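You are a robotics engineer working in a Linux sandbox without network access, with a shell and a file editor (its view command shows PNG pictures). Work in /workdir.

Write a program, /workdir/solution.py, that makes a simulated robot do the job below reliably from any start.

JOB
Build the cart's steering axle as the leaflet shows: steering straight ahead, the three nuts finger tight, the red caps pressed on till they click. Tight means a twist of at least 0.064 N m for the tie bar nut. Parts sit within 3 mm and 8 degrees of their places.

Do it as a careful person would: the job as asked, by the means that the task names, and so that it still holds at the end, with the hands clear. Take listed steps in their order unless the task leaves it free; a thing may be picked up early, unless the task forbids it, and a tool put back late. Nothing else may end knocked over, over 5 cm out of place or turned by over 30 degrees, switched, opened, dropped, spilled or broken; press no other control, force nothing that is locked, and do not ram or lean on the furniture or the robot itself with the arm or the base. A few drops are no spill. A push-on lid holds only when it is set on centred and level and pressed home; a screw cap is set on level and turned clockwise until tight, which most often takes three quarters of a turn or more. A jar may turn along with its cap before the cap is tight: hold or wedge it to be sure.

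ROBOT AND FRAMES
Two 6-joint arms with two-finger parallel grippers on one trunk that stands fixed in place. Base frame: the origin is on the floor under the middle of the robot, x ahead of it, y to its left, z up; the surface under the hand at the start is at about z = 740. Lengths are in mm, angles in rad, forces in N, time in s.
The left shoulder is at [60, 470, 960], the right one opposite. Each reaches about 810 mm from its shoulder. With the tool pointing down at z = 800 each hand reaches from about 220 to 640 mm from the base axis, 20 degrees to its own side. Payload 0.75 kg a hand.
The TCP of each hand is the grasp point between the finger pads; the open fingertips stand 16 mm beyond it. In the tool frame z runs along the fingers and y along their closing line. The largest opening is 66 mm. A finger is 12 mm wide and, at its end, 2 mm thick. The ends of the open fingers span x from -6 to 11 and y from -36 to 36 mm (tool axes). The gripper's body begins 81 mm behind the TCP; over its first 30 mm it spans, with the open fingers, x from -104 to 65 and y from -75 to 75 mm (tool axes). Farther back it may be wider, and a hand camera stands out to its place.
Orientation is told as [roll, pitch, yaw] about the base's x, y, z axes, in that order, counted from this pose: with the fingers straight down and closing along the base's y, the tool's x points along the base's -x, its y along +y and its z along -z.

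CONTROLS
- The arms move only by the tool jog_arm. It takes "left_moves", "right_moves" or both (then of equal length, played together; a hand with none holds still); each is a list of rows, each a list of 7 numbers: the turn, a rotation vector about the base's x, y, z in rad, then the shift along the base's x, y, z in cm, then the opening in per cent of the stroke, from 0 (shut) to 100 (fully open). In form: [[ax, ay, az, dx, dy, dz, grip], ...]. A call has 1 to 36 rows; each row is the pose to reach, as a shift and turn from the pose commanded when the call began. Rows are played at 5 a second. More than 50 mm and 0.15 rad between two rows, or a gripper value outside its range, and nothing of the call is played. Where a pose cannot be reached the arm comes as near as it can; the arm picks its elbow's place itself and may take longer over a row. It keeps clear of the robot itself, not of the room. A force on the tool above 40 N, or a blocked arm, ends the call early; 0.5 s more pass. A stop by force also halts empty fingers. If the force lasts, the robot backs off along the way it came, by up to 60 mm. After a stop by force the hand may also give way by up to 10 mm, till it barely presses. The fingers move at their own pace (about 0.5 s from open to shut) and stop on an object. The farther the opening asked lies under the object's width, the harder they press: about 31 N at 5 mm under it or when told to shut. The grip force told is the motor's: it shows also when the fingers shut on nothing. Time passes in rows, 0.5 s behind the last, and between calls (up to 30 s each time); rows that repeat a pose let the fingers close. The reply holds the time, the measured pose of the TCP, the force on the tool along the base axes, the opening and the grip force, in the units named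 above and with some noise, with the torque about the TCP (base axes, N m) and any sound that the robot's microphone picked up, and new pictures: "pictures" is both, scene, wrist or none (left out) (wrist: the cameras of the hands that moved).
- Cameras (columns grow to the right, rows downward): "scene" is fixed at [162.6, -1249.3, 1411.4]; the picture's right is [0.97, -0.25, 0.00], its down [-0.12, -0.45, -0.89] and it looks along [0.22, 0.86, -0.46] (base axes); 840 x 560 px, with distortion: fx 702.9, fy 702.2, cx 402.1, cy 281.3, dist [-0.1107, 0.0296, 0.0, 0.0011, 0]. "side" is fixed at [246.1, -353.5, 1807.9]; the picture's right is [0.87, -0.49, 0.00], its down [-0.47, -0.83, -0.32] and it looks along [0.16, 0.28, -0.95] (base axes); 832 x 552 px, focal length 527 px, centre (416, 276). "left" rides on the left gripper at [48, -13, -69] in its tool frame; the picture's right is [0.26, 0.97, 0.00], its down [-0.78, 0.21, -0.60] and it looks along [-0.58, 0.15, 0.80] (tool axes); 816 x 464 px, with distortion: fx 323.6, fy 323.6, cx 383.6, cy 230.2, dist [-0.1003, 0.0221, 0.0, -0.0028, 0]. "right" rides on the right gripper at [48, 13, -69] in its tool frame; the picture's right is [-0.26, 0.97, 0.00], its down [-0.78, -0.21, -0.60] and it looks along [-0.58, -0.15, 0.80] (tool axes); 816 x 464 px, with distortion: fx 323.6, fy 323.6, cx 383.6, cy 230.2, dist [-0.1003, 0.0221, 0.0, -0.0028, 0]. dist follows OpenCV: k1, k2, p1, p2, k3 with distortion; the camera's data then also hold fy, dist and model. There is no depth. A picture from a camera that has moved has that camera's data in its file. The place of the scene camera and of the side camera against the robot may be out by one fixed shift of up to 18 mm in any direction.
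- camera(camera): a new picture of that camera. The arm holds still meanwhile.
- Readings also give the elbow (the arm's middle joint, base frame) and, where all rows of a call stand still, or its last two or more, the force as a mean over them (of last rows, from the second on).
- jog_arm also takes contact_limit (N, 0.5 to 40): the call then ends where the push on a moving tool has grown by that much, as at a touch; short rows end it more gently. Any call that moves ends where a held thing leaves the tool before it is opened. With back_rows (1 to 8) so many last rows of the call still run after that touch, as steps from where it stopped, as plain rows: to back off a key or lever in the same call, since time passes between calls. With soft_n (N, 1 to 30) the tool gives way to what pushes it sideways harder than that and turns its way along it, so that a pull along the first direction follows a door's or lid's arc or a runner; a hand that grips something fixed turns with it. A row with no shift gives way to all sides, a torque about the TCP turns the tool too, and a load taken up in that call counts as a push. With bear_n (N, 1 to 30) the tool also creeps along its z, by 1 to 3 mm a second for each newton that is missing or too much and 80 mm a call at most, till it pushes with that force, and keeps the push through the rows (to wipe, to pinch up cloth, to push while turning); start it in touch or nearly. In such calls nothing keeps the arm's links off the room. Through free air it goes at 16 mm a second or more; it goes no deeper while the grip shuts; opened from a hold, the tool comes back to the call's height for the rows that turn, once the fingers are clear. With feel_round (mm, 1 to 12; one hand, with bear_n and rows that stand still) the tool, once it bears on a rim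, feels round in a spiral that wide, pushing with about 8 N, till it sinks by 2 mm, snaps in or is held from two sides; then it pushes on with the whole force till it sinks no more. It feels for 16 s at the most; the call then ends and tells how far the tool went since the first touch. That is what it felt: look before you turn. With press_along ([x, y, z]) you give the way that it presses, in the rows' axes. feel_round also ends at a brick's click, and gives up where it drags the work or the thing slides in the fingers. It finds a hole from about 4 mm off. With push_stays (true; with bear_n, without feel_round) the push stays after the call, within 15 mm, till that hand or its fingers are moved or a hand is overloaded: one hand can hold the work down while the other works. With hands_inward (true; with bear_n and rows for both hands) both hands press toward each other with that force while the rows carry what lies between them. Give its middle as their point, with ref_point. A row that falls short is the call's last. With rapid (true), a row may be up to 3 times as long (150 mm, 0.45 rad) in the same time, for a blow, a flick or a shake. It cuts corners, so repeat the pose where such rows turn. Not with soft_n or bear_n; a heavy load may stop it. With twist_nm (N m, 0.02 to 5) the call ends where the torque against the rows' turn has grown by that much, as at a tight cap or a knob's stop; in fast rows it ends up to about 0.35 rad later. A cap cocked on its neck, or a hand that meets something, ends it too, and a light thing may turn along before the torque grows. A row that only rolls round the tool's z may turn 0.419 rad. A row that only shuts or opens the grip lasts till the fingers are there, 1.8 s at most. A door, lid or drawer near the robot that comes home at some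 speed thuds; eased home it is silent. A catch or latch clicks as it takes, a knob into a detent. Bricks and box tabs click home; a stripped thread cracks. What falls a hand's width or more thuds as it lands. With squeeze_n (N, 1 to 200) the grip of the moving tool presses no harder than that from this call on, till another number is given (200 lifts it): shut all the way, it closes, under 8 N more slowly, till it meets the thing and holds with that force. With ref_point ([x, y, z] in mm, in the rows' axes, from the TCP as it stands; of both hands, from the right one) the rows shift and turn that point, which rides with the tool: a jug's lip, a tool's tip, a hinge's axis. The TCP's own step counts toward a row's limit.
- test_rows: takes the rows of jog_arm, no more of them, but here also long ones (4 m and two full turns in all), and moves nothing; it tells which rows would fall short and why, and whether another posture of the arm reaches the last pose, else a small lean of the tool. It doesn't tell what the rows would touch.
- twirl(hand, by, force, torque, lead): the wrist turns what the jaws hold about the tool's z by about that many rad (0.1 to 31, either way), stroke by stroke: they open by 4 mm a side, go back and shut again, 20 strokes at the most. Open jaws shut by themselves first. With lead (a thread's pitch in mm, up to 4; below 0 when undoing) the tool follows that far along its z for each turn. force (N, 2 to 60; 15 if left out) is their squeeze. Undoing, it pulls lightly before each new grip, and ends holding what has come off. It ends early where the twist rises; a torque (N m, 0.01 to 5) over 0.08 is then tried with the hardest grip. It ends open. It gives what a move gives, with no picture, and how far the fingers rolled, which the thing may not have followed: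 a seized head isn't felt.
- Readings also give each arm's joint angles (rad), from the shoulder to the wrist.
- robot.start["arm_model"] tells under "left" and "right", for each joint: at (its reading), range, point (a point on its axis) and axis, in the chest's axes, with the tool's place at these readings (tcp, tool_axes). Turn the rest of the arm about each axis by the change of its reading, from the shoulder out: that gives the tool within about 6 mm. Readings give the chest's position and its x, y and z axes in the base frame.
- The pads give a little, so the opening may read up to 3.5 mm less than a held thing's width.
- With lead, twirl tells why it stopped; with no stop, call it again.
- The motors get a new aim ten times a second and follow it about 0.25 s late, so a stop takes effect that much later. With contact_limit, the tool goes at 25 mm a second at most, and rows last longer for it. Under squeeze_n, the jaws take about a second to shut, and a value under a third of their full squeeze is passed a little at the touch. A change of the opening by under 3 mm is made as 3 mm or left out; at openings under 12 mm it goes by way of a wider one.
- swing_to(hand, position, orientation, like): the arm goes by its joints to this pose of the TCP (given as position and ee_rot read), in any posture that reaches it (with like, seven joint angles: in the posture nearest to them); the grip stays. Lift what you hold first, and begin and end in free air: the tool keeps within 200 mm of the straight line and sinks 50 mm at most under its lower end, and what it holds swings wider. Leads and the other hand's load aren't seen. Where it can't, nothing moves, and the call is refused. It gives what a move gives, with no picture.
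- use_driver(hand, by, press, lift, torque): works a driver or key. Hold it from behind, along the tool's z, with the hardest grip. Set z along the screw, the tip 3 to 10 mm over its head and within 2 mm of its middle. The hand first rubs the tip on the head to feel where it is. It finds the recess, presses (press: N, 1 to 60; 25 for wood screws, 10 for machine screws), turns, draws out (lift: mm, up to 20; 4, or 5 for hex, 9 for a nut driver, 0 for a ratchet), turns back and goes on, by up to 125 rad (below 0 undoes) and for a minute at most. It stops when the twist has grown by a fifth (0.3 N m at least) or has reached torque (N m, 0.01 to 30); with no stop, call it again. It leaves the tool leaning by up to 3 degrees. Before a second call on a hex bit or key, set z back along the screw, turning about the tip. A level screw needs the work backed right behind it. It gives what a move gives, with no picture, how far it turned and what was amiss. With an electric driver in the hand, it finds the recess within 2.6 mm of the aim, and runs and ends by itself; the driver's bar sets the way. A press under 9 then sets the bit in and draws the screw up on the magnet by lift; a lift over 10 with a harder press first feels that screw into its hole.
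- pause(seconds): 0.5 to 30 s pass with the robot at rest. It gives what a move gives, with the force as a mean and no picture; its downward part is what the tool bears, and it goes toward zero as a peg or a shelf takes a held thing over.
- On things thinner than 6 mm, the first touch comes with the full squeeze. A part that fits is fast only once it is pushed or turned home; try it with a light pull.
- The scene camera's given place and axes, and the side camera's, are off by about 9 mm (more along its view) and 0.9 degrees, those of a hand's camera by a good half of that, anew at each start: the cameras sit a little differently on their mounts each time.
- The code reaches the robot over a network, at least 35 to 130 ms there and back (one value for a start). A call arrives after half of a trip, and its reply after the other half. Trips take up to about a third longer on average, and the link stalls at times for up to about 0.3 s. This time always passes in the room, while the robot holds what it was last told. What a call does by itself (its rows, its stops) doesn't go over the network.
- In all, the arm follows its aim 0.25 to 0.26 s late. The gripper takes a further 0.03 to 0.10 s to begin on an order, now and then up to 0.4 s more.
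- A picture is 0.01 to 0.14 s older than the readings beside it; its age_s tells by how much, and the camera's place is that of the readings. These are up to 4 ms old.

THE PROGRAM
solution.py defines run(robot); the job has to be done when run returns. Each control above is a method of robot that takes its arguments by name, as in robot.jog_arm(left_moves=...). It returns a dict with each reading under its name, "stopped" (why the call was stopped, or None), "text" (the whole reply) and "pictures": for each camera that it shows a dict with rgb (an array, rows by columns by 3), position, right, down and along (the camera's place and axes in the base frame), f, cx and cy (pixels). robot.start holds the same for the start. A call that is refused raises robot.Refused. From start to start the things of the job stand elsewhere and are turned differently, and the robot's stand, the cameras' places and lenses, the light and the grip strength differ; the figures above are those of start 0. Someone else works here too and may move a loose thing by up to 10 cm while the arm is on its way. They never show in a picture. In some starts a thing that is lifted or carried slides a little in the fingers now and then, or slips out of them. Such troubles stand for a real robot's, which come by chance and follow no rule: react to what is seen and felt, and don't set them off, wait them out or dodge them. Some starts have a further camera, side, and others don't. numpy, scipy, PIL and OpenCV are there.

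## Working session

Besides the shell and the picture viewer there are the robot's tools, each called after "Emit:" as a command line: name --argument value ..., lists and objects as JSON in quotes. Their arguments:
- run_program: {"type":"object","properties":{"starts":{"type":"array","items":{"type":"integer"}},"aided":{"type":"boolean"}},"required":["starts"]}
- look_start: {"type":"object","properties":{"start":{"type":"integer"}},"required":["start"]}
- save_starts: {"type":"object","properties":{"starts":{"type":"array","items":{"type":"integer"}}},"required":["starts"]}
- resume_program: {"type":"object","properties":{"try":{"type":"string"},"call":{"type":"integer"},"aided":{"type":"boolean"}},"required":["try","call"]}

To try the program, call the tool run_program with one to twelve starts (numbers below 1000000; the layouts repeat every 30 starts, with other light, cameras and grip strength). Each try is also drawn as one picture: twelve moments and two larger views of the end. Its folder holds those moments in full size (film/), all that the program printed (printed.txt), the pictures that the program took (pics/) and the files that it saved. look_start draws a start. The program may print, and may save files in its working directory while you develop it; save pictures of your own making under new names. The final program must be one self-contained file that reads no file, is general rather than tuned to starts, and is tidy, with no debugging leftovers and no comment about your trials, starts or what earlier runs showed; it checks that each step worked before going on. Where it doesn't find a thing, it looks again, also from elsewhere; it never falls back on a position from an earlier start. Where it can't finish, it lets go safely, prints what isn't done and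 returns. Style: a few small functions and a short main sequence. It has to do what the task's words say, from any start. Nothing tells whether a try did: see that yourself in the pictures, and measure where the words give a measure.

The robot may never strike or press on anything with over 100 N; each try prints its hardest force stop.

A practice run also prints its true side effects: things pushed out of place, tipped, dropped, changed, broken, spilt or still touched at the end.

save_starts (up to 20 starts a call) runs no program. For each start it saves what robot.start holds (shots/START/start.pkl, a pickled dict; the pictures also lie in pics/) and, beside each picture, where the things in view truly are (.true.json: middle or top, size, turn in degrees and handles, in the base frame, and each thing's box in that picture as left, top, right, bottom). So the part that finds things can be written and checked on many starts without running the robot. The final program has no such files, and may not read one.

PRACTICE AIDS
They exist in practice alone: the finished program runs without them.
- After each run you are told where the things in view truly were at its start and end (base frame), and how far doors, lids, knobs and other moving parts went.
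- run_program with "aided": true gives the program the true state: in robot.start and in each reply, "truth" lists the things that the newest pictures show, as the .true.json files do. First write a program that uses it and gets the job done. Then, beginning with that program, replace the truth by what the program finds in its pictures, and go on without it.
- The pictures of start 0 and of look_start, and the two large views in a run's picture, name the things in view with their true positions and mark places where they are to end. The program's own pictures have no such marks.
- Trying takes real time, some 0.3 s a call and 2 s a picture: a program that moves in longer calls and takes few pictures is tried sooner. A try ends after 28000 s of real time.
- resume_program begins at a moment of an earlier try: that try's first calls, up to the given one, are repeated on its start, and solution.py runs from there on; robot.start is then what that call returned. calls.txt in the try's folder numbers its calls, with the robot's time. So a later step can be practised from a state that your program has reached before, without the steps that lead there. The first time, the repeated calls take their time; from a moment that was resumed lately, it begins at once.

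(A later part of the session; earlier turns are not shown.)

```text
[922 1804s] in hand 0.8 18.6 [ 0.25 -0.02  0.14] [0.1  0.63 0.  ]
[922 1804s] track yoke 0.56 [-0.55 -0.93 -0.09] -1.1
[925 1808s] lined up [0. 0.] [-0.46 -0.31 34.29 -0.01  0.09 -0.32]
[926 1809s] threading [-0.56 -0.13 24.04  0.2  -0.07  0.12] rise 30 [-1.1, 0.4, 2.2]
[927 1810s] down 0 [-0.57 -0.35 10.65  0.17 -0.02  0.16] [0.7, -0.2, 1.5]
[928 1811s] down 0 [-0.13  0.18  2.62  0.3  -0.12  0.19] [-0.5, -0.9, 4.6]
[929 1812s] down 0 [ 0.13  0.66  2.3   0.39 -0.2   0.2 ] [-3.4, -4.1, 4.1]
[932 1816s] track yoke 0.56 [-0.69 -1.08  0.12] -2.0
[932 1816s] seat drawbar pin 0.87 0.92 [ 0.53 -0.16  3.53]
[932 1816s] MARK set_steering
[933 1820s] track yoke 0.51 [-0.37 -0.45 -0.05] -1.3
[937 1825s] at grasp [-0.45  0.9  -0.47  0.29 -0.28  0.09]
[938 1827s] gripped [-0.14  0.41 -0.96  0.18 -0.41 -0.03] 21.7 of 22.0
[939 1828s] track right knuckle 0.4 [-0.3  -0.37 -0.28] -0.8
[939 1828s] steer -0.4 [-2.8, -1.3, 2.3] 21.7
[943 1834s] track right knuckle 0.45 [-0.61 -0.08  0.15] -0.5
[945 1840s] track left knuckle 0.51 [-0.3  -0.69  0.42] -0.5
[946 1843s] track yoke 0.65 [-0.33 -0.95 -0.4 ] -0.6
[948 1850s] track right knuckle 0.53 [-0.1  -0.41 -0.04] 0.0
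[950 1857s] track left knuckle 0.48 [-0.63 -0.69  0.45] -0.4
The steering axle is built.
[952 1861s] MARK end
real s 3724 cpu s 221

start 133: the program ran to its end; ended at 2104 s after 1020 calls; force stops 0; side effects: none; picture: runs/031_start133/film.png
truly, at the start (base frame, mm): left steering knuckle middle [623.0, 221.0, 768.0], turned -151.0 degrees; right steering knuckle middle [546.0, -310.0, 768.0], turned 157.0 degrees; steering yoke middle [627.0, -508.0, 756.0], turned 76.0 degrees; steering tie bar middle [631.0, -50.0, 768.0], turned -90.0 degrees; thrust collar middle [559.0, 0.0, 756.0], turned -163.0 degrees; link spacer middle [376.0, -51.0, 757.0], turned -152.0 degrees; tie bar washer middle [435.0, -282.0, 762.0], turned -90.0 degrees; thrust collar middle [492.0, 276.0, 756.0], turned 37.0 degrees; link spacer middle [424.0, 256.0, 757.0], turned 141.0 degrees; tie bar washer middle [435.0, -334.0, 762.0], turned -90.0 degrees; thrust collar middle [544.0, 343.0, 756.0], turned 55.0 degrees; link spacer middle [431.0, 310.0, 757.0], turned 45.0 degrees; tie bar washer middle [435.0, -386.0, 762.0], turned -90.0 degrees; drawbar pin middle [355.0, -188.0, 774.0], turned -25.0 degrees; tie bar nut middle [504.0, -416.0, 756.0], turned 117.0 degrees; kingpin cap middle [462.0, 146.0, 759.0], turned 84.0 degrees
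truly, at the end (base frame, mm): left steering knuckle middle [516.0, 117.0, 800.0], turned -90.0 degrees; right steering knuckle middle [517.0, -218.0, 800.0], turned -90.0 degrees; steering yoke middle [476.0, -50.0, 801.0], turned -91.0 degrees; steering tie bar middle [558.0, -51.0, 801.0], turned -90.0 degrees; thrust collar middle [478.0, 90.0, 781.0], turned -72.0 degrees; link spacer middle [558.0, -51.0, 794.0], turned -170.0 degrees; tie bar washer middle [558.0, -191.0, 804.0], turned -117.0 degrees; thrust collar middle [478.0, -50.0, 781.0], turned -32.0 degrees; link spacer middle [557.0, 89.0, 794.0], turned 80.0 degrees; tie bar washer middle [559.0, -52.0, 804.0], turned -103.0 degrees; thrust collar middle [479.0, -190.0, 781.0], turned -18.0 degrees; link spacer middle [558.0, -191.0, 794.0], turned -1.0 degrees; tie bar washer middle [558.0, 89.0, 804.0], turned 80.0 degrees; drawbar pin middle [401.0, -49.0, 784.0], turned -9.0 degrees; tie bar nut middle [559.0, -191.0, 809.0], turned 180.0 degrees; kingpin cap middle [478.0, 90.0, 825.0], turned 97.0 degrees
997s] track left knuckle 0.56 [-0.13 -0.01 -0.34] -1.5
[958 1997s] MARK drawbar pin
[961 2008s] examine drawbar pin 0.85 [-122.96 -138.14   22.5 ] moved [0.17 0.13 0.5 ] tilt 0
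[961 2008s] plan right 0.3 True [-78.     0.62   6.7 ] tilt 0
[964 2012s] at grasp [ 0.58  0.03  0.84  0.43 -0.06  0.26]
[965 2014s] gripped [ 0.77 -0.37  0.35  0.47 -0.18  0.2 ] 18.8 of 20.0
[966 2016s] in hand 0.71 18.8 [ 0.44 -0.31 -0.78] [-0.2  -0.84  0.01]
[968 2018s] in hand 0.8 18.8 [-0.3  -0.11 -0.3 ] [-0.18 -0.25 -0.01]
[968 2018s] track yoke 0.56 [-0.01 -0.54  0.52] -0.5
[972 2023s] lined up [0. 0.] [-0.59  0.05 33.18 -0.17  0.12  0.05]
[973 2024s] threading [ 1.28 -0.11 24.1  -0.08 -0.27  0.07] rise 30 [-0.6, 0.3, 0.9]
[974 2025s] down 0 [ 0.5  -0.31  9.52  0.25 -0.27 -0.03] [-0.2, 0.4, 1.4]
[975 2026s] down 0 [ 1.27  1.23  3.13  0.45 -0.4  -0.08] [-3.4, -4.9, 4.5]
[976 2027s] down 0 [ 1.51  1.81  2.83  0.54 -0.46 -0.08] [-2.8, -2.4, 4.5]
[977 2028s] down 1 [ 1.74  3.11  2.63  0.78 -0.61 -0.02] [-2.1, -1.5, 6.5]
[980 2032s] track yoke 0.52 [ 0.43 -0.37  0.18] -2.8
[980 2032s] seat drawbar pin 0.98 0.87 [ 0.61 -0.42  4.27]
[980 2032s] MARK set_steering
[981 2036s] track yoke 0.7 [0.18 0.29 0.08] -2.9
[985 2043s] at grasp [-1.2   0.19 -0.73 -0.11  0.26  0.2 ]
[986 2045s] gripped [-1.   -0.31 -1.04 -0.11  0.32  0.09] 21.6 of 22.0
[987 2046s] track right knuckle 0.35 [ 0.21  0.04 -0.14] 0.4
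[987 2046s] steer 1.0 [-7.4, -5.6, 2.1] 21.6
[988 2047s] track right knuckle 0.35 [-0.02 -0.09  0.2 ] 1.4
[988 2047s] steer 1.9 [-1.9, 0.7, -1.2] 21.6
[992 2053s] track right knuckle 0.51 [-0.1  -0.43 -0.4 ] 1.1
[996 2058s] at grasp [ 0.31  0.69 -0.09  0.08 -0.39  0.31]
[997 2059s] gripped [ 0.41  0.17 -0.39  0.19 -0.28  0.42] 21.6 of 22.0
[998 2060s] track right knuckle 0.35 [ 0.02 -0.37  0.2 ] 1.6
[998 2060s] steer 0.0 [4.3, 2.6, 0.8] 21.6
[999 2062s] track right knuckle 0.34 [-0.08  0.03  0.45] 0.2
[999 2062s] steer -1.6 [6.6, 5.0, -0.3] 21.6
[1004 2072s] track left knuckle 0.59 [-0.2  -0.03 -0.25] 1.0
[1009 2082s] at grasp [-0.16 -1.46 -0.84 -0.28  0.14  0.07]
[1010 2083s] gripped [-0.46 -1.17 -1.14 -0.16  0.25  0.07] 21.6 of 22.0
[1011 2084s] track right knuckle 0.33 [-0.01 -0.19  0.22] -0.6
[1011 2084s] steer -0.8 [-5.9, -3.6, 2.8] 21.6
[1015 2091s] track yoke 0.65 [-0.34 -0.36  0.25] -0.6
[1016 2093s] track right knuckle 0.47 [ 0.13 -0.35  0.63] -0.1
[1018 2099s] track left knuckle 0.56 [ 0.07 -0.05 -0.01] -0.4
The steering axle is built.
[1020 2104s] MARK end
real s 4221 cpu s 240

start 134: the program ran to its end; ended at 2047 s after 945 calls; force stops 0; side effects: none; picture: runs/031_start134/film.png
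truly, at the start (base frame, mm): left steering knuckle middle [580.0, 283.0, 768.0], turned -83.0 degrees; right steering knuckle middle [537.0, -354.0, 768.0], turned -54.0 degrees; steering yoke middle [453.0, -525.0, 756.0], turned -85.0 degrees; steering tie bar middle [581.0, -50.0, 768.0], turned -90.0 degrees; thrust collar middle [402.0, 156.0, 756.0], turned -113.0 degrees; link spacer middle [507.0, -34.0, 757.0], turned 58.0 degrees; tie bar washer middle [385.0, -282.0, 762.0], turned -90.0 degrees; thrust collar middle [337.0, 230.0, 756.0], turned 170.0 degrees; link spacer middle [532.0, 8.0, 757.0], turned 86.0 degrees; tie bar washer middle [385.0, -334.0, 762.0], turned -90.0 degrees; thrust collar middle [326.0, 338.0, 756.0], turned -14.0 degrees; link spacer middle [450.0, 294.0, 757.0], turned 178.0 degrees; tie bar washer middle [385.0, -386.0, 762.0], turned -90.0 degrees; drawbar pin middle [283.0, -152.0, 762.0], turned 35.0 degrees; tie bar nut middle [427.0, -300.0, 756.0], turned 115.0 degrees; kingpin cap middle [594.0, 176.0, 759.0], turned 104.0 degrees
truly, at the end (base frame, mm): left steering knuckle middle [466.0, 117.0, 800.0], turned -90.0 degrees; right steering knuckle middle [467.0, -217.0, 800.0], turned -89.0 degrees; steering yoke middle [426.0, -50.0, 801.0], turned -90.0 degrees; steering tie bar middle [508.0, -50.0, 801.0], turned -90.0 degrees; thrust collar middle [428.0, -50.0, 781.0], turned 50.0 degrees; link spacer middle [508.0, -51.0, 794.0], turned -7.0 degrees; tie bar washer middle [508.0, -51.0, 804.0], turned -55.0 degrees; thrust collar middle [428.0, 90.0, 781.0], turned -169.0 degrees; link spacer middle [507.0, 89.0, 794.0], turned 52.0 degrees; tie bar washer middle [508.0, 89.0, 804.0], turned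 -30.0 degrees; thrust collar middle [428.0, -190.0, 781.0], turned -50.0 degrees; link spacer middle [508.0, -189.0, 794.0], turned -179.0 degrees; tie bar washer middle [509.0, -190.0, 804.0], turned -53.0 degrees; drawbar pin middle [351.0, -49.0, 784.0], turned 46.0 degrees; tie bar nut middle [508.0, 90.0, 809.0], turned 134.0 degrees; kingpin cap middle [428.0, -190.0, 825.0], turned 19.0 degrees
 of 32.0
[892 1934s] track yoke 0.62 [0.53 0.21 0.26] -42.0
[892 1934s] steer -41.0 [3.7, 4.1, -0.2] 32.1
[893 1935s] track yoke 0.69 [ 0.4  -0.19  0.48] -25.5
[893 1935s] steer -23.9 [2.8, 2.2, -0.7] 32.0
[894 1937s] track yoke 0.71 [ 0.05 -0.27  0.63] -8.7
[894 1937s] steer -6.7 [1.9, 2.9, 0.0] 32.0
[895 1938s] track yoke 0.69 [ 0.31 -0.01  0.43] -2.2
[895 1938s] steer 0.3 [2.5, 4.8, -1.2] 32.0
[896 1940s] track yoke 0.67 [ 0.04 -0.1   0.54] -0.3
[896 1940s] steer 2.5 [3.1, 4.2, -0.1] 32.0
[900 1947s] track right knuckle 0.54 [0.22 0.24 0.02] -1.5
[902 1953s] track left knuckle 0.64 [-0.18 -0.24 -0.58] -1.3
[904 1960s] track yoke 0.69 [-0.09 -0.17  0.01] -0.1
[905 1963s] track right knuckle 0.5 [ 0.03 -0.07  0.15] -1.0
[907 1969s] track left knuckle 0.61 [-0.3  -0.3  -0.65] -1.1
[907 1969s] MARK drawbar pin
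[910 1981s] examine drawbar pin 0.99 [-145.05 -101.95    9.85] moved [-0.07 -0.01 -0.06] tilt 0
[910 1981s] plan right 0.3 True [-78.     0.23   6.7 ] tilt 0
[913 1985s] at grasp [-0.57 -0.18 -1.11 -0.35  0.14  0.08]
[914 1987s] gripped [-0.87 -0.09 -1.31 -0.35  0.15  0.48] 18.5 of 20.0
[915 1988s] in hand 0.76 18.5 [ 0.33  0.29 -0.33] [ 0.13  2.85 -0.02]
[917 1992s] in hand 0.8 18.5 [-0.39 -0.32  0.04] [-0.1   0.48 -0.  ]
[917 1992s] track yoke 0.63 [ 0.08  0.22 -0.05] -0.6
[918 1993s] lined up [0. 0.] [-0.42 -0.23 34.04 -0.41 -0.04 -0.22]
[919 1994s] threading [-0.61 -0.04 22.31  0.34  0.02  0.26] rise 30 [0.2, 0.4, 0.9]
[920 1996s] down 0 [ 0.48 -0.53  6.15  0.15 -0.2   0.24] [0.8, -0.6, 1.0]
[921 1997s] down 0 [ 1.04  1.95  2.12  0.5  -0.4   0.18] [-0.9, -0.7, 3.9]
[924 2001s] track yoke 0.57 [0.25 0.01 0.3 ] -3.4
[924 2001s] seat drawbar pin 0.91 0.83 [ 0.54 -0.32  3.42]
[924 2001s] MARK set_steering
[925 2003s] track yoke 0.59 [-0.15 -0.08  0.51] -3.0
[929 2010s] at grasp [ 0.75  0.64  1.08  0.11 -0.34  0.04]
[930 2011s] gripped [ 0.75  0.34  0.88  0.11 -0.34  0.04] 21.4 of 22.0
[931 2012s] track right knuckle 0.44 [ 0.07 -0.04 -0.04] -0.3
[931 2012s] steer 0.6 [-2.4, -1.1, 0.6] 21.4
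[932 2014s] track right knuckle 0.42 [ 0.09  0.33 -0.06] 0.5
[932 2014s] steer 1.6 [-4.0, -3.3, 0.8] 21.4
[936 2020s] track right knuckle 0.5 [-0.09  0.22  0.09] 0.3
[938 2026s] track left knuckle 0.56 [-0.03 -0.25 -0.76] -0.1
[940 2033s] track yoke 0.64 [-0.07 -0.16 -0.34] -0.1
[941 2036s] track right knuckle 0.49 [0.32 0.23 0.23] 0.5
[943 2042s] track left knuckle 0.54 [-0.14 -0.11 -0.61] -0.5
The steering axle is built.
[945 2047s] MARK end
real s 3942 cpu s 268

start 140: the program ran to its end; ended at 1952 s after 1005 calls; force stops 0; side effects: none; picture: runs/031_start140/film.png
truly, at the start (base frame, mm): left steering knuckle middle [513.0, 291.0, 768.0], turned 37.0 degrees; right steering knuckle middle [480.0, -330.0, 768.0], turned -154.0 degrees; steering yoke middle [561.0, -497.0, 764.0], turned -116.0 degrees; steering tie bar middle [581.0, -50.0, 768.0], turned -90.0 degrees; thrust collar middle [389.0, 279.0, 756.0], turned 10.0 degrees; link spacer middle [602.0, 168.0, 757.0], turned 74.0 degrees; tie bar washer middle [385.0, -282.0, 762.0], turned -90.0 degrees; thrust collar middle [493.0, 151.0, 756.0], turned -110.0 degrees; link spacer middle [319.0, 136.0, 757.0], turned -139.0 degrees; tie bar washer middle [385.0, -334.0, 762.0], turned -90.0 degrees; thrust collar middle [341.0, 384.0, 744.0], turned 36.0 degrees; link spacer middle [304.0, 295.0, 757.0], turned -54.0 degrees; tie bar washer middle [385.0, -386.0, 762.0], turned -90.0 degrees; drawbar pin middle [333.0, -204.0, 774.0], turned -33.0 degrees; tie bar nut middle [312.0, -436.0, 756.0], turned 45.0 degrees; kingpin cap middle [247.0, -111.0, 751.0], turned -83.0 degrees
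truly, at the end (base frame, mm): left steering knuckle middle [468.0, 117.0, 800.0], turned -91.0 degrees; right steering knuckle middle [467.0, -218.0, 800.0], turned -90.0 degrees; steering yoke middle [427.0, -50.0, 801.0], turned -90.0 degrees; steering tie bar middle [509.0, -51.0, 801.0], turned -90.0 degrees; thrust collar middle [429.0, -190.0, 781.0], turned 42.0 degrees; link spacer middle [508.0, 88.0, 794.0], turned -108.0 degrees; tie bar washer middle [508.0, 89.0, 804.0], turned -43.0 degrees; thrust collar middle [429.0, -50.0, 781.0], turned -6.0 degrees; link spacer middle [509.0, -191.0, 794.0], turned 146.0 degrees; tie bar washer middle [509.0, -51.0, 804.0], turned -69.0 degrees; thrust collar middle [429.0, 90.0, 781.0], turned 98.0 degrees; link spacer middle [509.0, -50.0, 794.0], turned -84.0 degrees; tie bar washer middle [509.0, -191.0, 804.0], turned -95.0 degrees; drawbar pin middle [351.0, -50.0, 784.0], turned -20.0 degrees; tie bar nut middle [509.0, -50.0, 809.0], turned -179.0 degrees; kingpin cap middle [429.0, -50.0, 825.0], turned 101.0 degrees
.0
[948 1838s] track yoke 0.59 [ 1.   -0.32 -0.44] -48.8
[948 1838s] steer -49.1 [3.1, 1.0, 0.5] 32.0
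[949 1840s] track yoke 0.63 [ 0.89 -0.33 -0.25] -32.0
[949 1840s] steer -31.9 [3.9, 3.4, 0.1] 32.0
[950 1841s] track yoke 0.61 [ 1.38 -0.09 -0.35] -15.2
[950 1841s] steer -14.7 [3.2, 4.1, 1.4] 32.0
[951 1843s] track yoke 0.78 [ 0.91 -0.38 -0.26] -1.7
[951 1843s] steer -1.2 [1.1, 3.1, -0.3] 32.0
[952 1844s] track yoke 0.73 [ 0.99 -0.38 -0.03] 0.4
[952 1844s] steer 0.5 [2.9, 2.3, -1.8] 32.0
[956 1851s] track right knuckle 0.54 [-0.16 -0.16 -0.26] -0.5
[958 1857s] track left knuckle 0.56 [ 0.66 -0.19 -0.13] -0.5
[960 1864s] track yoke 0.68 [ 0.49 -0.75 -0.23] 0.7
[961 1866s] track right knuckle 0.54 [ 0.03 -0.06 -0.01] -0.6
[963 1872s] track left knuckle 0.54 [ 0.93 -0.09 -0.2 ] -0.5
[963 1872s] MARK drawbar pin
[966 1885s] examine drawbar pin 0.97 [ -94.72 -153.35   21.66] moved [0.58 0.65 0.29] tilt 0
[966 1885s] plan right 0.3 True [-78.    -0.73   6.7 ] tilt 0
[969 1888s] at grasp [ 2.13  0.47 -0.03  0.18 -0.58  0.38]
[971 1891s] gripped [ 0.94 -0.34 -0.74 -0.04 -0.23 -0.02] 18.4 of 20.0
[972 1893s] in hand 0.76 18.4 [ 0.25 -0.04 -0.33] [-0.23 -0.71  0.02]
[974 1895s] in hand 0.83 18.4 [ 0.38 -0.23  0.02] [-0.12 -0.46 -0.01]
[974 1895s] track yoke 0.6 [ 0.98 -0.13 -0.22] 0.0
[978 1900s] lined up [0. 0.] [-0.52 -1.2  31.82  0.03  0.14 -0.52]
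[979 1901s] threading [ 0.44 -0.63 21.73 -0.18  0.13  0.06] rise 30 [0.6, 0.1, 1.1]
[980 1902s] down 0 [ 0.01 -0.51  6.1  -0.13  0.11  0.18] [1.2, 0.6, 0.8]
[981 1903s] down 0 [ 0.65  1.11  1.58  0.12 -0.04  0.3 ] [0.3, -1.0, 6.5]
[984 1907s] track yoke 0.55 [ 0.61  0.23 -0.47] -0.6
[984 1907s] seat drawbar pin 0.9 0.97 [ 0.26 -0.13  2.72]
[984 1907s] MARK set_steering
[985 1909s] track yoke 0.61 [ 0.1  -0.07  0.08] -0.3
[986 1911s] track right knuckle 0.51 [0.12 0.21 0.33] -1.1
[990 1917s] at grasp [ 0.14  0.2   1.05  0.1  -0.24 -0.07]
[991 1918s] gripped [ 0.14 -0.3   0.65  0.05 -0.29 -0.07] 21.4 of 22.0
[992 1919s] track right knuckle 0.38 [ 0.51 -0.05  0.19] -0.7
[992 1919s] steer 0.0 [-3.7, -1.5, 2.4] 21.4
[993 1921s] track right knuckle 0.38 [0.61 0.07 0.  ] -0.4
[993 1921s] steer 0.9 [-4.5, -2.9, 2.3] 21.4
[998 1932s] track left knuckle 0.53 [ 0.57 -0.27 -0.14] -1.0
[1000 1939s] track yoke 0.62 [ 0.36 -0.64 -0.28] 0.1
[1001 1941s] track right knuckle 0.53 [-0.08  0.1   0.14] -0.5
[1003 1947s] track left knuckle 0.56 [ 1.25 -0.54  0.19] -0.9
The steering axle is built.
[1005 1952s] MARK end
real s 3741 cpu s 238

start 141: the program ran to its end; ended at 2076 s after 1040 calls; force stops 0; side effects: none; picture: runs/031_start141/film.png
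truly, at the start (base frame, mm): left steering knuckle middle [589.0, 272.0, 768.0], turned -81.0 degrees; right steering knuckle middle [560.0, -309.0, 768.0], turned -167.0 degrees; steering yoke middle [562.0, -469.0, 768.0], turned 96.0 degrees; steering tie bar middle [631.0, -50.0, 768.0], turned -90.0 degrees; thrust collar middle [561.0, 25.0, 756.0], turned -56.0 degrees; link spacer middle [368.0, 265.0, 757.0], turned -113.0 degrees; tie bar washer middle [435.0, -282.0, 762.0], turned -90.0 degrees; thrust collar middle [533.0, 186.0, 756.0], turned -21.0 degrees; link spacer middle [410.0, -39.0, 757.0], turned 76.0 degrees; tie bar washer middle [435.0, -334.0, 762.0], turned -90.0 degrees; thrust collar middle [525.0, 365.0, 756.0], turned -156.0 degrees; link spacer middle [462.0, 369.0, 757.0], turned -112.0 degrees; tie bar washer middle [435.0, -386.0, 762.0], turned -90.0 degrees; drawbar pin middle [471.0, -249.0, 774.0], turned 79.0 degrees; tie bar nut middle [490.0, -528.0, 744.0], turned 176.0 degrees; kingpin cap middle [381.0, 226.0, 759.0], turned 165.0 degrees
truly, at the end (base frame, mm): left steering knuckle middle [516.0, 117.0, 800.0], turned -90.0 degrees; right steering knuckle middle [517.0, -217.0, 800.0], turned -89.0 degrees; steering yoke middle [476.0, -50.0, 801.0], turned -90.0 degrees; steering tie bar middle [558.0, -50.0, 801.0], turned -90.0 degrees; thrust collar middle [478.0, 90.0, 781.0], turned -108.0 degrees; link spacer middle [558.0, -189.0, 794.0], turned -134.0 degrees; tie bar washer middle [558.0, -190.0, 804.0], turned -96.0 degrees; thrust collar middle [478.0, -50.0, 781.0], turned -5.0 degrees; link spacer middle [558.0, -50.0, 794.0], turned 63.0 degrees; tie bar washer middle [559.0, -49.0, 804.0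], turned -72.0 degrees; thrust collar middle [479.0, -190.0, 781.0], turned -150.0 degrees; link spacer middle [557.0, 90.0, 794.0], turned 170.0 degrees; tie bar washer middle [558.0, 90.0, 804.0], turned -126.0 degrees; drawbar pin middle [401.0, -50.0, 784.0], turned 101.0 degrees; tie bar nut middle [558.0, -50.0, 809.0], turned -153.0 degrees; kingpin cap middle [478.0, -190.0, 825.0], turned 119.0 degrees
87 1977s] MARK drawbar pin
[990 1988s] examine drawbar pin 0.94 [ 105.46 -358.74   22.07] moved [0.8  0.11 0.08] tilt 0
[990 1988s] plan right 0.3 True [-78.     0.49   6.7 ] tilt 0
[993 1992s] at grasp [-0.29 -1.19 -0.4  -0.25 -0.06 -0.3 ]
[994 1993s] gripped [-0.4  -0.89 -0.71 -0.2  -0.04 -0.13] 18.5 of 20.0
[995 1995s] in hand 0.67 18.5 [0.73 0.24 1.31] [ 0.17 -0.    0.  ]
[997 2000s] in hand 0.87 18.5 [-0.58  0.44  0.66] [ 0.05 -0.69  0.01]
[997 2000s] track yoke 0.56 [ 0.32 -0.16  0.36] 0.0
[998 2001s] lined up [0. 0.] [ 0.08 -0.01 32.32 -0.12 -0.07  0.2 ]
[999 2002s] threading [ 0.53  0.31 24.03 -0.18 -0.15  0.14] rise 30 [0.0, -0.1, 0.9]
[1000 2004s] down 0 [ 0.75  0.39 10.12 -0.07 -0.21  0.05] [-0.5, 0.5, 1.5]
[1001 2005s] down 0 [ 1.04  1.89  1.52  0.2  -0.25 -0.12] [0.7, 0.7, 7.6]
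[1004 2009s] track yoke 0.58 [ 0.35  0.03 -0.01] -1.4
[1004 2009s] seat drawbar pin 0.93 0.97 [ 0.6  -0.01  3.34]
[1004 2009s] MARK set_steering
[1005 2013s] track yoke 0.74 [ 0.4  -0.42  0.26] -1.0
[1006 2015s] track right knuckle 0.54 [-0.14  0.12  0.15] -1.5
[1010 2021s] at grasp [ 1.66  0.33  1.74  0.22 -0.42 -0.  ]
[1012 2024s] gripped [ 1.08 -0.66  0.51 -0.05 -0.22 -0.45] 21.5 of 22.0
[1013 2025s] track right knuckle 0.39 [-0.45  0.27  0.52] -1.5
[1013 2025s] steer 0.0 [-6.3, -3.7, -0.3] 21.5
[1014 2026s] track right knuckle 0.41 [-0.45  0.23  0.69] -1.2
[1014 2026s] steer 1.5 [-4.6, -3.2, -1.3] 21.5
[1015 2028s] track right knuckle 0.38 [-0.14 -0.07  0.24] -0.6
[1015 2028s] steer 2.8 [-7.8, -5.6, 1.2] 21.5
[1016 2029s] track right knuckle 0.41 [0.11 0.02 0.2 ] -0.3
[1016 2029s] steer 3.6 [-6.9, -3.9, 0.9] 21.5
[1021 2040s] track left knuckle 0.64 [ 0.35 -0.19  0.2 ] -1.1
[1026 2050s] at grasp [-0.15 -0.16 -0.51 -0.02 -0.13 -0.15]
[1027 2052s] gripped [-0.26 -0.05 -1.01 -0.03 -0.13  0.14] 21.5 of 22.0
[1028 2052s] track right knuckle 0.38 [-0.12 -0.04 -0.04] -0.1
[1028 2052s] steer 0.8 [-0.9, -0.7, 3.6] 21.5
[1029 2054s] track right knuckle 0.4 [ 0.06 -0.05  0.1 ] 0.1
[1029 2054s] steer 1.8 [-1.2, -1.0, 2.6] 21.5
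[1030 2055s] track right knuckle 0.42 [0.1  0.07 0.05] 0.2
[1030 2055s] steer 2.6 [-3.1, -1.8, 1.5] 21.5
[1031 2056s] track right knuckle 0.41 [0.1  0.03 0.07] 0.4
[1031 2056s] steer 3.5 [-4.6, -4.0, 1.8] 21.5
[1035 2063s] track yoke 0.71 [ 0.19 -0.25  0.15] 0.5
[1036 2066s] track right knuckle 0.55 [-0.05  0.31  0.26] 0.4
[1038 2072s] track left knuckle 0.61 [ 0.28 -0.18  0.05] -0.5
The steering axle is built.
[1040 2076s] MARK end
real s 4173 cpu s 248

start 143: the program ran to its end; ended at 1702 s after 808 calls; force stops 0; side effects: none; picture: runs/031_start143/film.png
truly, at the start (base frame, mm): left steering knuckle middle [472.0, 296.0, 768.0], turned -90.0 degrees; right steering knuckle middle [434.0, -255.0, 768.0], turned 48.0 degrees; steering yoke middle [451.0, -385.0, 768.0], turned -90.0 degrees; steering tie bar middle [531.0, 0.0, 768.0], turned -90.0 degrees; thrust collar middle [458.0, 220.0, 756.0], turned 71.0 degrees; link spacer middle [262.0, 274.0, 757.0], turned -180.0 degrees; tie bar washer middle [335.0, -232.0, 762.0], turned -90.0 degrees; thrust collar middle [295.0, -7.0, 756.0], turned 68.0 degrees; link spacer middle [291.0, 49.0, 757.0], turned -55.0 degrees; tie bar washer middle [335.0, -284.0, 762.0], turned -90.0 degrees; thrust collar middle [422.0, 403.0, 756.0], turned -159.0 degrees; link spacer middle [380.0, 439.0, 745.0], turned 171.0 degrees; tie bar washer middle [335.0, -336.0, 762.0], turned -90.0 degrees; drawbar pin middle [231.0, -142.0, 762.0], turned -12.0 degrees; tie bar nut middle [555.0, -234.0, 756.0], turned -165.0 degrees; kingpin cap middle [397.0, 313.0, 759.0], turned -98.0 degrees
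truly, at the end (base frame, mm): left steering knuckle middle [417.0, 167.0, 800.0], turned -90.0 degrees; right steering knuckle middle [416.0, -168.0, 800.0], turned -89.0 degrees; steering yoke middle [376.0, -1.0, 801.0], turned -90.0 degrees; steering tie bar middle [458.0, 0.0, 801.0], turned -90.0 degrees; thrust collar middle [378.0, 139.0, 781.0], turned 64.0 degrees; link spacer middle [458.0, -1.0, 794.0], turned 9.0 degrees; tie bar washer middle [457.0, -140.0, 804.0], turned -98.0 degrees; thrust collar middle [377.0, -141.0, 781.0], turned 62.0 degrees; link spacer middle [457.0, -139.0, 794.0], turned -87.0 degrees; tie bar washer middle [458.0, 139.0, 804.0], turned 124.0 degrees; thrust collar middle [378.0, -1.0, 781.0], turned 156.0 degrees; link spacer middle [457.0, 139.0, 794.0], turned -48.0 degrees; tie bar washer middle [458.0, -1.0, 804.0], turned -66.0 degrees; drawbar pin middle [300.0, 0.0, 784.0], turned 30.0 degrees; tie bar nut middle [458.0, 139.0, 809.0], turned -120.0 degrees; kingpin cap middle [378.0, 139.0, 825.0], turned -114.0 degrees
55 -0.51 -0.74 -0.01 -0.16  0.06]
[751 1579s] gripped [ 0.4  -0.49 -1.53 -0.13 -0.15  0.06] 32.5 of 32.0
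[752 1580s] track yoke 0.46 [-0.33  0.26  0.88] -57.0
[752 1580s] steer -56.0 [0.6, -0.2, 1.9] 32.5
[753 1582s] track yoke 0.58 [-0.41  0.28  0.91] -40.2
[753 1582s] steer -38.8 [-3.2, 6.6, 2.4] 32.5
[754 1584s] track yoke 0.58 [-0.52  0.3   0.54] -23.1
[754 1584s] steer -21.6 [-2.8, 4.5, 1.3] 32.5
[755 1586s] track yoke 0.64 [-0.46  0.1   0.35] -5.7
[755 1586s] steer -4.4 [-3.7, 7.3, 2.0] 32.5
[756 1587s] track yoke 0.62 [-0.24  0.31  0.26] 0.3
[756 1587s] steer 1.3 [-4.1, 8.0, 2.8] 32.5
[761 1599s] track right knuckle 0.54 [-0.64 -0.4  -0.46] -0.2
[763 1606s] track left knuckle 0.68 [ 0.26 -0.19  0.85] -0.2
[764 1608s] track yoke 0.59 [-0.38 -0.72  0.24] 1.0
[766 1615s] track right knuckle 0.58 [-0.69 -0.51 -0.2 ] -0.1
[768 1621s] track left knuckle 0.67 [ 0.11 -0.38  0.69] -0.3
[768 1621s] MARK drawbar pin
[771 1635s] examine drawbar pin 0.88 [-146.49 -141.69   10.22] moved [0.34 0.25 0.15] tilt 0
[771 1635s] plan right 0.4 True [-78.    -0.07   6.7 ] tilt 0
[774 1639s] at grasp [-0.64 -0.73 -0.2  -0.4   0.15  0.27]
[775 1641s] gripped [-0.83 -0.49 -1.02 -0.09  0.03  0.29] 18.5 of 20.0
[776 1643s] in hand 0.34 18.5 [-0.18 -0.05 -0.66] [ 0.05  0.55 -0.01]
[778 1647s] in hand 0.85 18.5 [ 0.21  0.53 -0.25] [-0.23 -0.36 -0.  ]
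[778 1647s] track yoke 0.57 [ 0.22 -0.31  0.46] 0.5
[782 1651s] lined up [0. 0.] [ 0.69 -2.65 32.03 -0.23  0.17  0.11]
[783 1652s] threading [ 0.56  0.51 22.61 -0.   -0.12 -0.44] rise 30 [-1.0, -0.2, 0.5]
[784 1653s] down 0 [ 0.19  1.42  7.88  0.12 -0.13 -0.33] [0.7, 0.1, 1.3]
[785 1654s] down 0 [ 0.6   3.25  2.44  0.48 -0.3  -0.27] [0.0, -1.3, 5.9]
[788 1659s] track yoke 0.52 [ 0.3  -0.04  0.64] -1.4
[788 1659s] seat drawbar pin 0.84 0.95 [ 0.4  -0.16  4.3 ]
[788 1659s] MARK set_steering
[789 1661s] track yoke 0.52 [-0.17  0.27 -0.36] -1.8
[793 1667s] at grasp [ 0.83  1.04  0.28  0.06 -0.24  0.  ]
[794 1669s] gripped [ 0.72  0.84  0.08  0.06 -0.23  0.23] 21.6 of 22.0
[795 1670s] track right knuckle 0.4 [-0.48 -0.22 -1.12] 0.4
[795 1670s] steer 0.6 [-2.6, 0.0, 1.9] 21.6
[799 1676s] track right knuckle 0.46 [-0.37 -0.45 -0.3 ] 0.4
[801 1682s] track left knuckle 0.64 [ 0.24 -0.45  0.8 ] -0.3
[802 1684s] track yoke 0.55 [-0.3  -0.82 -0.02] -0.0
[804 1691s] track right knuckle 0.55 [-0.8  -0.18 -0.4 ] 0.2
[806 1697s] track left knuckle 0.63 [ 0.18 -0.29  0.79] -0.2
The steering axle is built.
[808 1702s] MARK end
real s 3177 cpu s 202

start 146: the program ran to its end; ended at 1953 s after 989 calls; force stops 0; side effects: none; picture: runs/031_start146/film.png
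truly, at the start (base frame, mm): left steering knuckle middle [300.0, 353.0, 768.0], turned -94.0 degrees; right steering knuckle middle [590.0, -268.0, 768.0], turned -19.0 degrees; steering yoke middle [426.0, -428.0, 766.0], turned 90.0 degrees; steering tie bar middle [581.0, 0.0, 768.0], turned -90.0 degrees; thrust collar middle [510.0, 53.0, 756.0], turned -179.0 degrees; link spacer middle [512.0, 221.0, 757.0], turned -125.0 degrees; tie bar washer middle [385.0, -232.0, 762.0], turned -90.0 degrees; thrust collar middle [541.0, 97.0, 756.0], turned -91.0 degrees; link spacer middle [329.0, 236.0, 757.0], turned 179.0 degrees; tie bar washer middle [385.0, -284.0, 762.0], turned -90.0 degrees; thrust collar middle [465.0, 419.0, 756.0], turned 120.0 degrees; link spacer middle [402.0, 385.0, 757.0], turned 173.0 degrees; tie bar washer middle [385.0, -336.0, 762.0], turned -90.0 degrees; drawbar pin middle [278.0, 59.0, 762.0], turned 167.0 degrees; tie bar nut middle [439.0, -249.0, 756.0], turned -82.0 degrees; kingpin cap middle [329.0, -3.0, 759.0], turned -109.0 degrees
truly, at the end (base frame, mm): left steering knuckle middle [467.0, 167.0, 800.0], turned -91.0 degrees; right steering knuckle middle [467.0, -168.0, 800.0], turned -91.0 degrees; steering yoke middle [427.0, 0.0, 801.0], turned -90.0 degrees; steering tie bar middle [509.0, 0.0, 801.0], turned -90.0 degrees; thrust collar middle [429.0, 140.0, 781.0], turned 8.0 degrees; link spacer middle [509.0, -141.0, 794.0], turned 145.0 degrees; tie bar washer middle [508.0, 139.0, 804.0], turned -29.0 degrees; thrust collar middle [429.0, 0.0, 781.0], turned 74.0 degrees; link spacer middle [509.0, 0.0, 794.0], turned 167.0 degrees; tie bar washer middle [509.0, -141.0, 804.0], turned -81.0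 degrees; thrust collar middle [429.0, -140.0, 781.0], turned 48.0 degrees; link spacer middle [508.0, 139.0, 794.0], turned 112.0 degrees; tie bar washer middle [509.0, 0.0, 804.0], turned -70.0 degrees; drawbar pin middle [351.0, -1.0, 784.0], turned 163.0 degrees; tie bar nut middle [509.0, 139.0, 809.0], turned -84.0 degrees; kingpin cap middle [428.0, 140.0, 825.0], turned -44.0 degrees
.1, 1.8, -2.3] 32.5
[933 1830s] track yoke 0.59 [0.42 0.38 0.09] -1.4
[933 1830s] steer -1.7 [-3.1, 5.2, 0.4] 32.5
[934 1831s] track yoke 0.58 [0.44 0.39 0.09] -0.6
[934 1831s] steer -0.3 [-1.8, 3.0, 1.2] 32.5
[939 1843s] track right knuckle 0.54 [ 0.68 -0.27  0.08] -1.1
[941 1850s] track left knuckle 0.68 [ 0.34 -0.1  -0.24] -1.3
[942 1852s] track yoke 0.66 [ 0.6  -0.41 -0.32] -0.1
[944 1860s] track right knuckle 0.56 [ 0.62 -0.    0.11] -1.3
[946 1866s] track left knuckle 0.66 [ 0.6  -0.2  -0.19] -1.3
[946 1866s] MARK drawbar pin
[948 1875s] examine drawbar pin 0.87 [-149.87   58.96    9.86] moved [ 0.27 -0.13 -0.08] tilt 0
[948 1875s] plan left 0.5 True [-78.     0.77   6.7 ] tilt 0
[951 1879s] at grasp [-0.66  1.25 -1.42  0.45  0.24 -0.04]
[952 1881s] gripped [-0.27  0.44 -1.4   0.18  0.13 -0.04] 18.5 of 20.0
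[953 1882s] in hand 0.6 18.5 [-0.03  0.   -0.38] [ 0.16 -0.55  0.01]
[955 1885s] in hand 0.7 18.5 [ 0.27 -0.13 -0.31] [ 0.14 -0.42  0.01]
[955 1885s] track yoke 0.54 [ 0.89  0.2  -0.08] 0.1
[957 1888s] lined up [0. 0.] [ 0.02  0.43 32.62  0.32  0.11 -0.14]
[958 1889s] threading [-0.08  0.6  23.01  0.32  0.12 -0.16] rise 30 [0.7, -0.8, 0.7]
[959 1890s] down 0 [-0.25  0.83  8.69 -0.07  0.1  -0.13] [1.7, -0.5, 1.0]
[960 1891s] down 0 [ 0.41 -1.07  2.51 -0.26 -0.26  0.07] [0.5, 1.0, 5.3]
[961 1892s] down 0 [ 0.41 -1.17  2.31 -0.26 -0.26  0.07] [-1.5, 2.4, 4.8]
[964 1897s] track yoke 0.54 [ 0.73 -0.17 -0.24] 1.2
[964 1897s] seat drawbar pin 0.3 0.78 [0.43 0.19 3.97]
[964 1897s] MARK set_steering
[965 1900s] track yoke 0.62 [ 0.38 -0.34 -0.35] 1.3
[970 1910s] at grasp [ 1.64  1.53  2.08  0.68 -0.28 -0.23]
[972 1913s] gripped [ 0.33  0.23 -1.31  0.29  0.02 -0.  ] 21.6 of 22.0
[973 1914s] track right knuckle 0.44 [ 0.08 -0.09 -0.26] -0.2
[973 1914s] steer -1.1 [2.5, 1.3, -1.8] 21.6
[974 1915s] track right knuckle 0.42 [ 0.45 -0.14 -0.15] -0.5
[974 1915s] steer -2.0 [3.3, 2.9, -1.2] 21.6
[975 1917s] track right knuckle 0.44 [ 0.17 -0.03 -0.04] -0.4
[975 1917s] steer -2.9 [4.8, 3.8, -2.4] 21.6
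[976 1918s] track right knuckle 0.43 [ 0.16  0.07 -0.02] -0.6
[976 1918s] steer -3.7 [5.9, 4.4, -1.9] 21.6
[980 1924s] track right knuckle 0.59 [0.38 0.14 0.14] -0.7
[982 1931s] track left knuckle 0.66 [ 0.8  -0.06 -0.06] -0.6
[983 1934s] track yoke 0.65 [ 0.52 -0.15 -0.27] 0.2
[985 1942s] track right knuckle 0.6 [ 0.5  -0.29  0.06] -0.8
[987 1948s] track left knuckle 0.65 [ 0.67  0.23 -0.24] -0.5
The steering axle is built.
[989 1953s] MARK end
real s 3897 cpu s 231

start 149: the program ran to its end; ended at 1954 s after 1004 calls; force stops 0; side effects: none; picture: runs/031_start149/film.png
truly, at the start (base frame, mm): left steering knuckle middle [323.0, 201.0, 768.0], turned 98.0 degrees; right steering knuckle middle [395.0, -534.0, 756.0], turned 163.0 degrees; steering yoke middle [501.0, -435.0, 768.0], turned -90.0 degrees; steering tie bar middle [581.0, -50.0, 768.0], turned -90.0 degrees; thrust collar middle [508.0, 45.0, 756.0], turned -106.0 degrees; link spacer middle [586.0, 180.0, 757.0], turned 115.0 degrees; tie bar washer middle [385.0, -282.0, 762.0], turned -90.0 degrees; thrust collar middle [428.0, 229.0, 756.0], turned -91.0 degrees; link spacer middle [568.0, 135.0, 757.0], turned 73.0 degrees; tie bar washer middle [385.0, -334.0, 762.0], turned -90.0 degrees; thrust collar middle [356.0, 385.0, 744.0], turned 71.0 degrees; link spacer middle [520.0, 389.0, 745.0], turned 21.0 degrees; tie bar washer middle [385.0, -386.0, 762.0], turned -90.0 degrees; drawbar pin middle [281.0, -111.0, 762.0], turned -159.0 degrees; tie bar nut middle [510.0, -353.0, 756.0], turned 80.0 degrees; kingpin cap middle [266.0, 18.0, 747.0], turned -86.0 degrees
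truly, at the end (base frame, mm): left steering knuckle middle [467.0, 117.0, 800.0], turned -90.0 degrees; right steering knuckle middle [468.0, -217.0, 800.0], turned -89.0 degrees; steering yoke middle [426.0, -50.0, 801.0], turned -89.0 degrees; steering tie bar middle [508.0, -50.0, 801.0], turned -90.0 degrees; thrust collar middle [428.0, 90.0, 781.0], turned -165.0 degrees; link spacer middle [508.0, -50.0, 794.0], turned 96.0 degrees; tie bar washer middle [508.0, -49.0, 804.0], turned -54.0 degrees; thrust collar middle [429.0, -190.0, 781.0], turned -142.0 degrees; link spacer middle [507.0, 90.0, 794.0], turned 35.0 degrees; tie bar washer middle [509.0, -190.0, 804.0], turned -75.0 degrees; thrust collar middle [428.0, -50.0, 781.0], turned -18.0 degrees; link spacer middle [508.0, -189.0, 794.0], turned 2.0 degrees; tie bar washer middle [508.0, 91.0, 804.0], turned -5.0 degrees; drawbar pin middle [351.0, -51.0, 784.0], turned -157.0 degrees; tie bar nut middle [509.0, -49.0, 809.0], turned 172.0 degrees; kingpin cap middle [428.0, 90.0, 825.0], turned -115.0 degrees
ke 0.62 [-0.33 -0.75  0.31] -19.8
[950 1843s] steer -19.6 [1.4, 2.0, -0.1] 32.2
[951 1845s] track yoke 0.67 [-0.32 -0.59  0.28] -2.5
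[951 1845s] steer -2.4 [1.9, 3.1, -0.3] 32.2
[952 1846s] track yoke 0.67 [-0.26 -0.6   0.15] -0.6
[952 1846s] steer 0.1 [0.7, 2.5, 0.4] 32.2
[956 1853s] track right knuckle 0.48 [ 0.89 -0.22 -0.14] -1.4
[958 1859s] track left knuckle 0.68 [ 0.75 -0.36  0.63] -1.8
[960 1866s] track yoke 0.62 [ 0.42 -0.57  0.11] -0.5
[961 1868s] track right knuckle 0.51 [ 0.53 -0.8   0.18] -1.1
[963 1874s] track left knuckle 0.64 [ 0.67 -0.54  0.59] -1.8
[963 1874s] MARK drawbar pin
[966 1887s] examine drawbar pin 0.98 [-147.4   -60.98   10.45] moved [-0.13  0.17  0.45] tilt 0
[966 1887s] plan right 0.3 True [-77.99   0.9    6.7 ] tilt 0
[969 1891s] at grasp [ 0.97  0.35  0.37  0.37 -0.14 -0.01]
[970 1893s] gripped [ 1.11  1.21  0.21  0.48 -0.32 -0.05] 18.4 of 20.0
[971 1894s] in hand 0.76 18.3 [-0.54  0.23 -0.51] [ 0.03  1.09 -0.  ]
[973 1897s] in hand 0.85 18.3 [-0.18 -0.19 -0.21] [-0.06 -0.47 -0.01]
[973 1897s] track yoke 0.64 [-0.23  0.09  0.82] -0.8
[975 1899s] lined up [0. 0.] [ 0.19  0.66 33.46  0.01 -0.16  0.1 ]
[976 1901s] threading [ 0.41 -0.15 21.31  0.04 -0.    0.03] rise 30 [0.9, 0.4, 0.9]
[977 1902s] down 0 [ 0.02 -0.29  4.15  0.03  0.2   0.1 ] [0.4, -0.5, 0.8]
[978 1903s] down 0 [ 0.85  1.65  1.5   0.34 -0.1  -0.02] [0.1, -0.6, 7.9]
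[981 1907s] track yoke 0.59 [-0.05  0.04  0.62] -2.6
[981 1907s] seat drawbar pin 0.96 0.96 [ 0.37 -0.33  3.03]
[981 1907s] MARK set_steering
[982 1909s] track yoke 0.61 [-0.04 -0.45  0.82] -2.5
[986 1915s] at grasp [ 0.41  0.27  0.55  0.45  0.16 -0.13]
[987 1917s] gripped [ 0.24 -1.06  0.24  0.3   0.24  0.39] 21.6 of 22.0
[988 1918s] track right knuckle 0.39 [-0.52 -0.07 -0.38] -0.5
[988 1918s] steer 0.8 [-3.1, -1.4, -0.4] 21.6
[989 1919s] track right knuckle 0.42 [-0.49 -0.36 -0.3 ] 0.0
[989 1919s] steer 2.2 [-5.5, -5.2, 1.1] 21.4
[990 1920s] track right knuckle 0.42 [-0.52 -0.24 -0.35] 0.2
[990 1920s] steer 3.1 [-7.1, -4.5, 1.8] 21.4
[991 1922s] track right knuckle 0.42 [-0.37 -0.19 -0.34] 0.4
[991 1922s] steer 3.9 [-8.5, -6.4, 4.0] 21.6
[995 1928s] track right knuckle 0.5 [ 0.13  0.19 -0.05] 0.2
[997 1934s] track left knuckle 0.62 [ 0.56 -0.48  0.39] 0.2
[999 1941s] track yoke 0.62 [ 0.04 -0.59 -0.27] 1.0
[1000 1943s] track right knuckle 0.47 [ 0.16 -0.42 -0.74] 1.0
[1002 1950s] track left knuckle 0.64 [ 0.55 -0.7   0.55] 0.1
The steering axle is built.
[1004 1954s] MARK end
real s 3961 cpu s 235
```

```bash
cd /workdir; diff -r src bak/src_031 && echo same; for d in runs/031_start*; do echo "== $d"; grep -h "Trying again\|Stopped" $d/printed.txt | sort | uniq -c | cut -c1-110; echo "  left tool: $(grep -c 'left the tool' $d/printed.txt)  proof stops: $(grep -c 'stroke True .* False' $d/printed.txt) thud: $(grep -ci 'thud' $d/printed.txt) snap: $(grep -ci 'snap\|click' $d/printed.txt)"; done
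```

```text
same
== runs/031_start120
  left tool: 0  proof stops: 3 thud: 0 snap: 3
== runs/031_start123
      2 Trying again, as the spacer is not where it was seen.
  left tool: 0  proof stops: 3 thud: 0 snap: 3
== runs/031_start126
      1 Trying again, as the fingers have missed the thrust collar.
  left tool: 0  proof stops: 3 thud: 0 snap: 3
== runs/031_start128
  left tool: 0  proof stops: 3 thud: 0 snap: 3
== runs/031_start131
      1 Trying again, as the spacer has turned between the fingers.
      1 Trying again, as the tie bar is not between the fingers.
      1 Trying again, as the washer has turned between the fingers.
  left tool: 1  proof stops: 3 thud: 0 snap: 3
== runs/031_start133
      1 Trying again, as the thrust collar is not where it was seen.
  left tool: 2  proof stops: 5 thud: 0 snap: 3
== runs/031_start134
      1 Trying again, as the left arm was stopped on its way.
  left tool: 1  proof stops: 3 thud: 0 snap: 3
== runs/031_start140
      1 Trying again, as the fingers have missed the thrust collar.
      1 Trying again, as the thrust collar does not go on its pin.
  left tool: 0  proof stops: 3 thud: 0 snap: 3
== runs/031_start141
  left tool: 0  proof stops: 3 thud: 0 snap: 3
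== runs/031_start143
  left tool: 0  proof stops: 3 thud: 0 snap: 3
== runs/031_start146
      1 Trying again, as the left knuckle is not between the fingers.
      1 Trying again, as the thrust collar has turned between the fingers.
      1 Trying again, as the yoke is not between the fingers.
  left tool: 1  proof stops: 3 thud: 0 snap: 3
== runs/031_start149
      1 Trying again, as the right knuckle is not where it was seen.
      1 Trying again, as the tie bar is not on all three studs.
  left tool: 0  proof stops: 3 thud: 0 snap: 3
```

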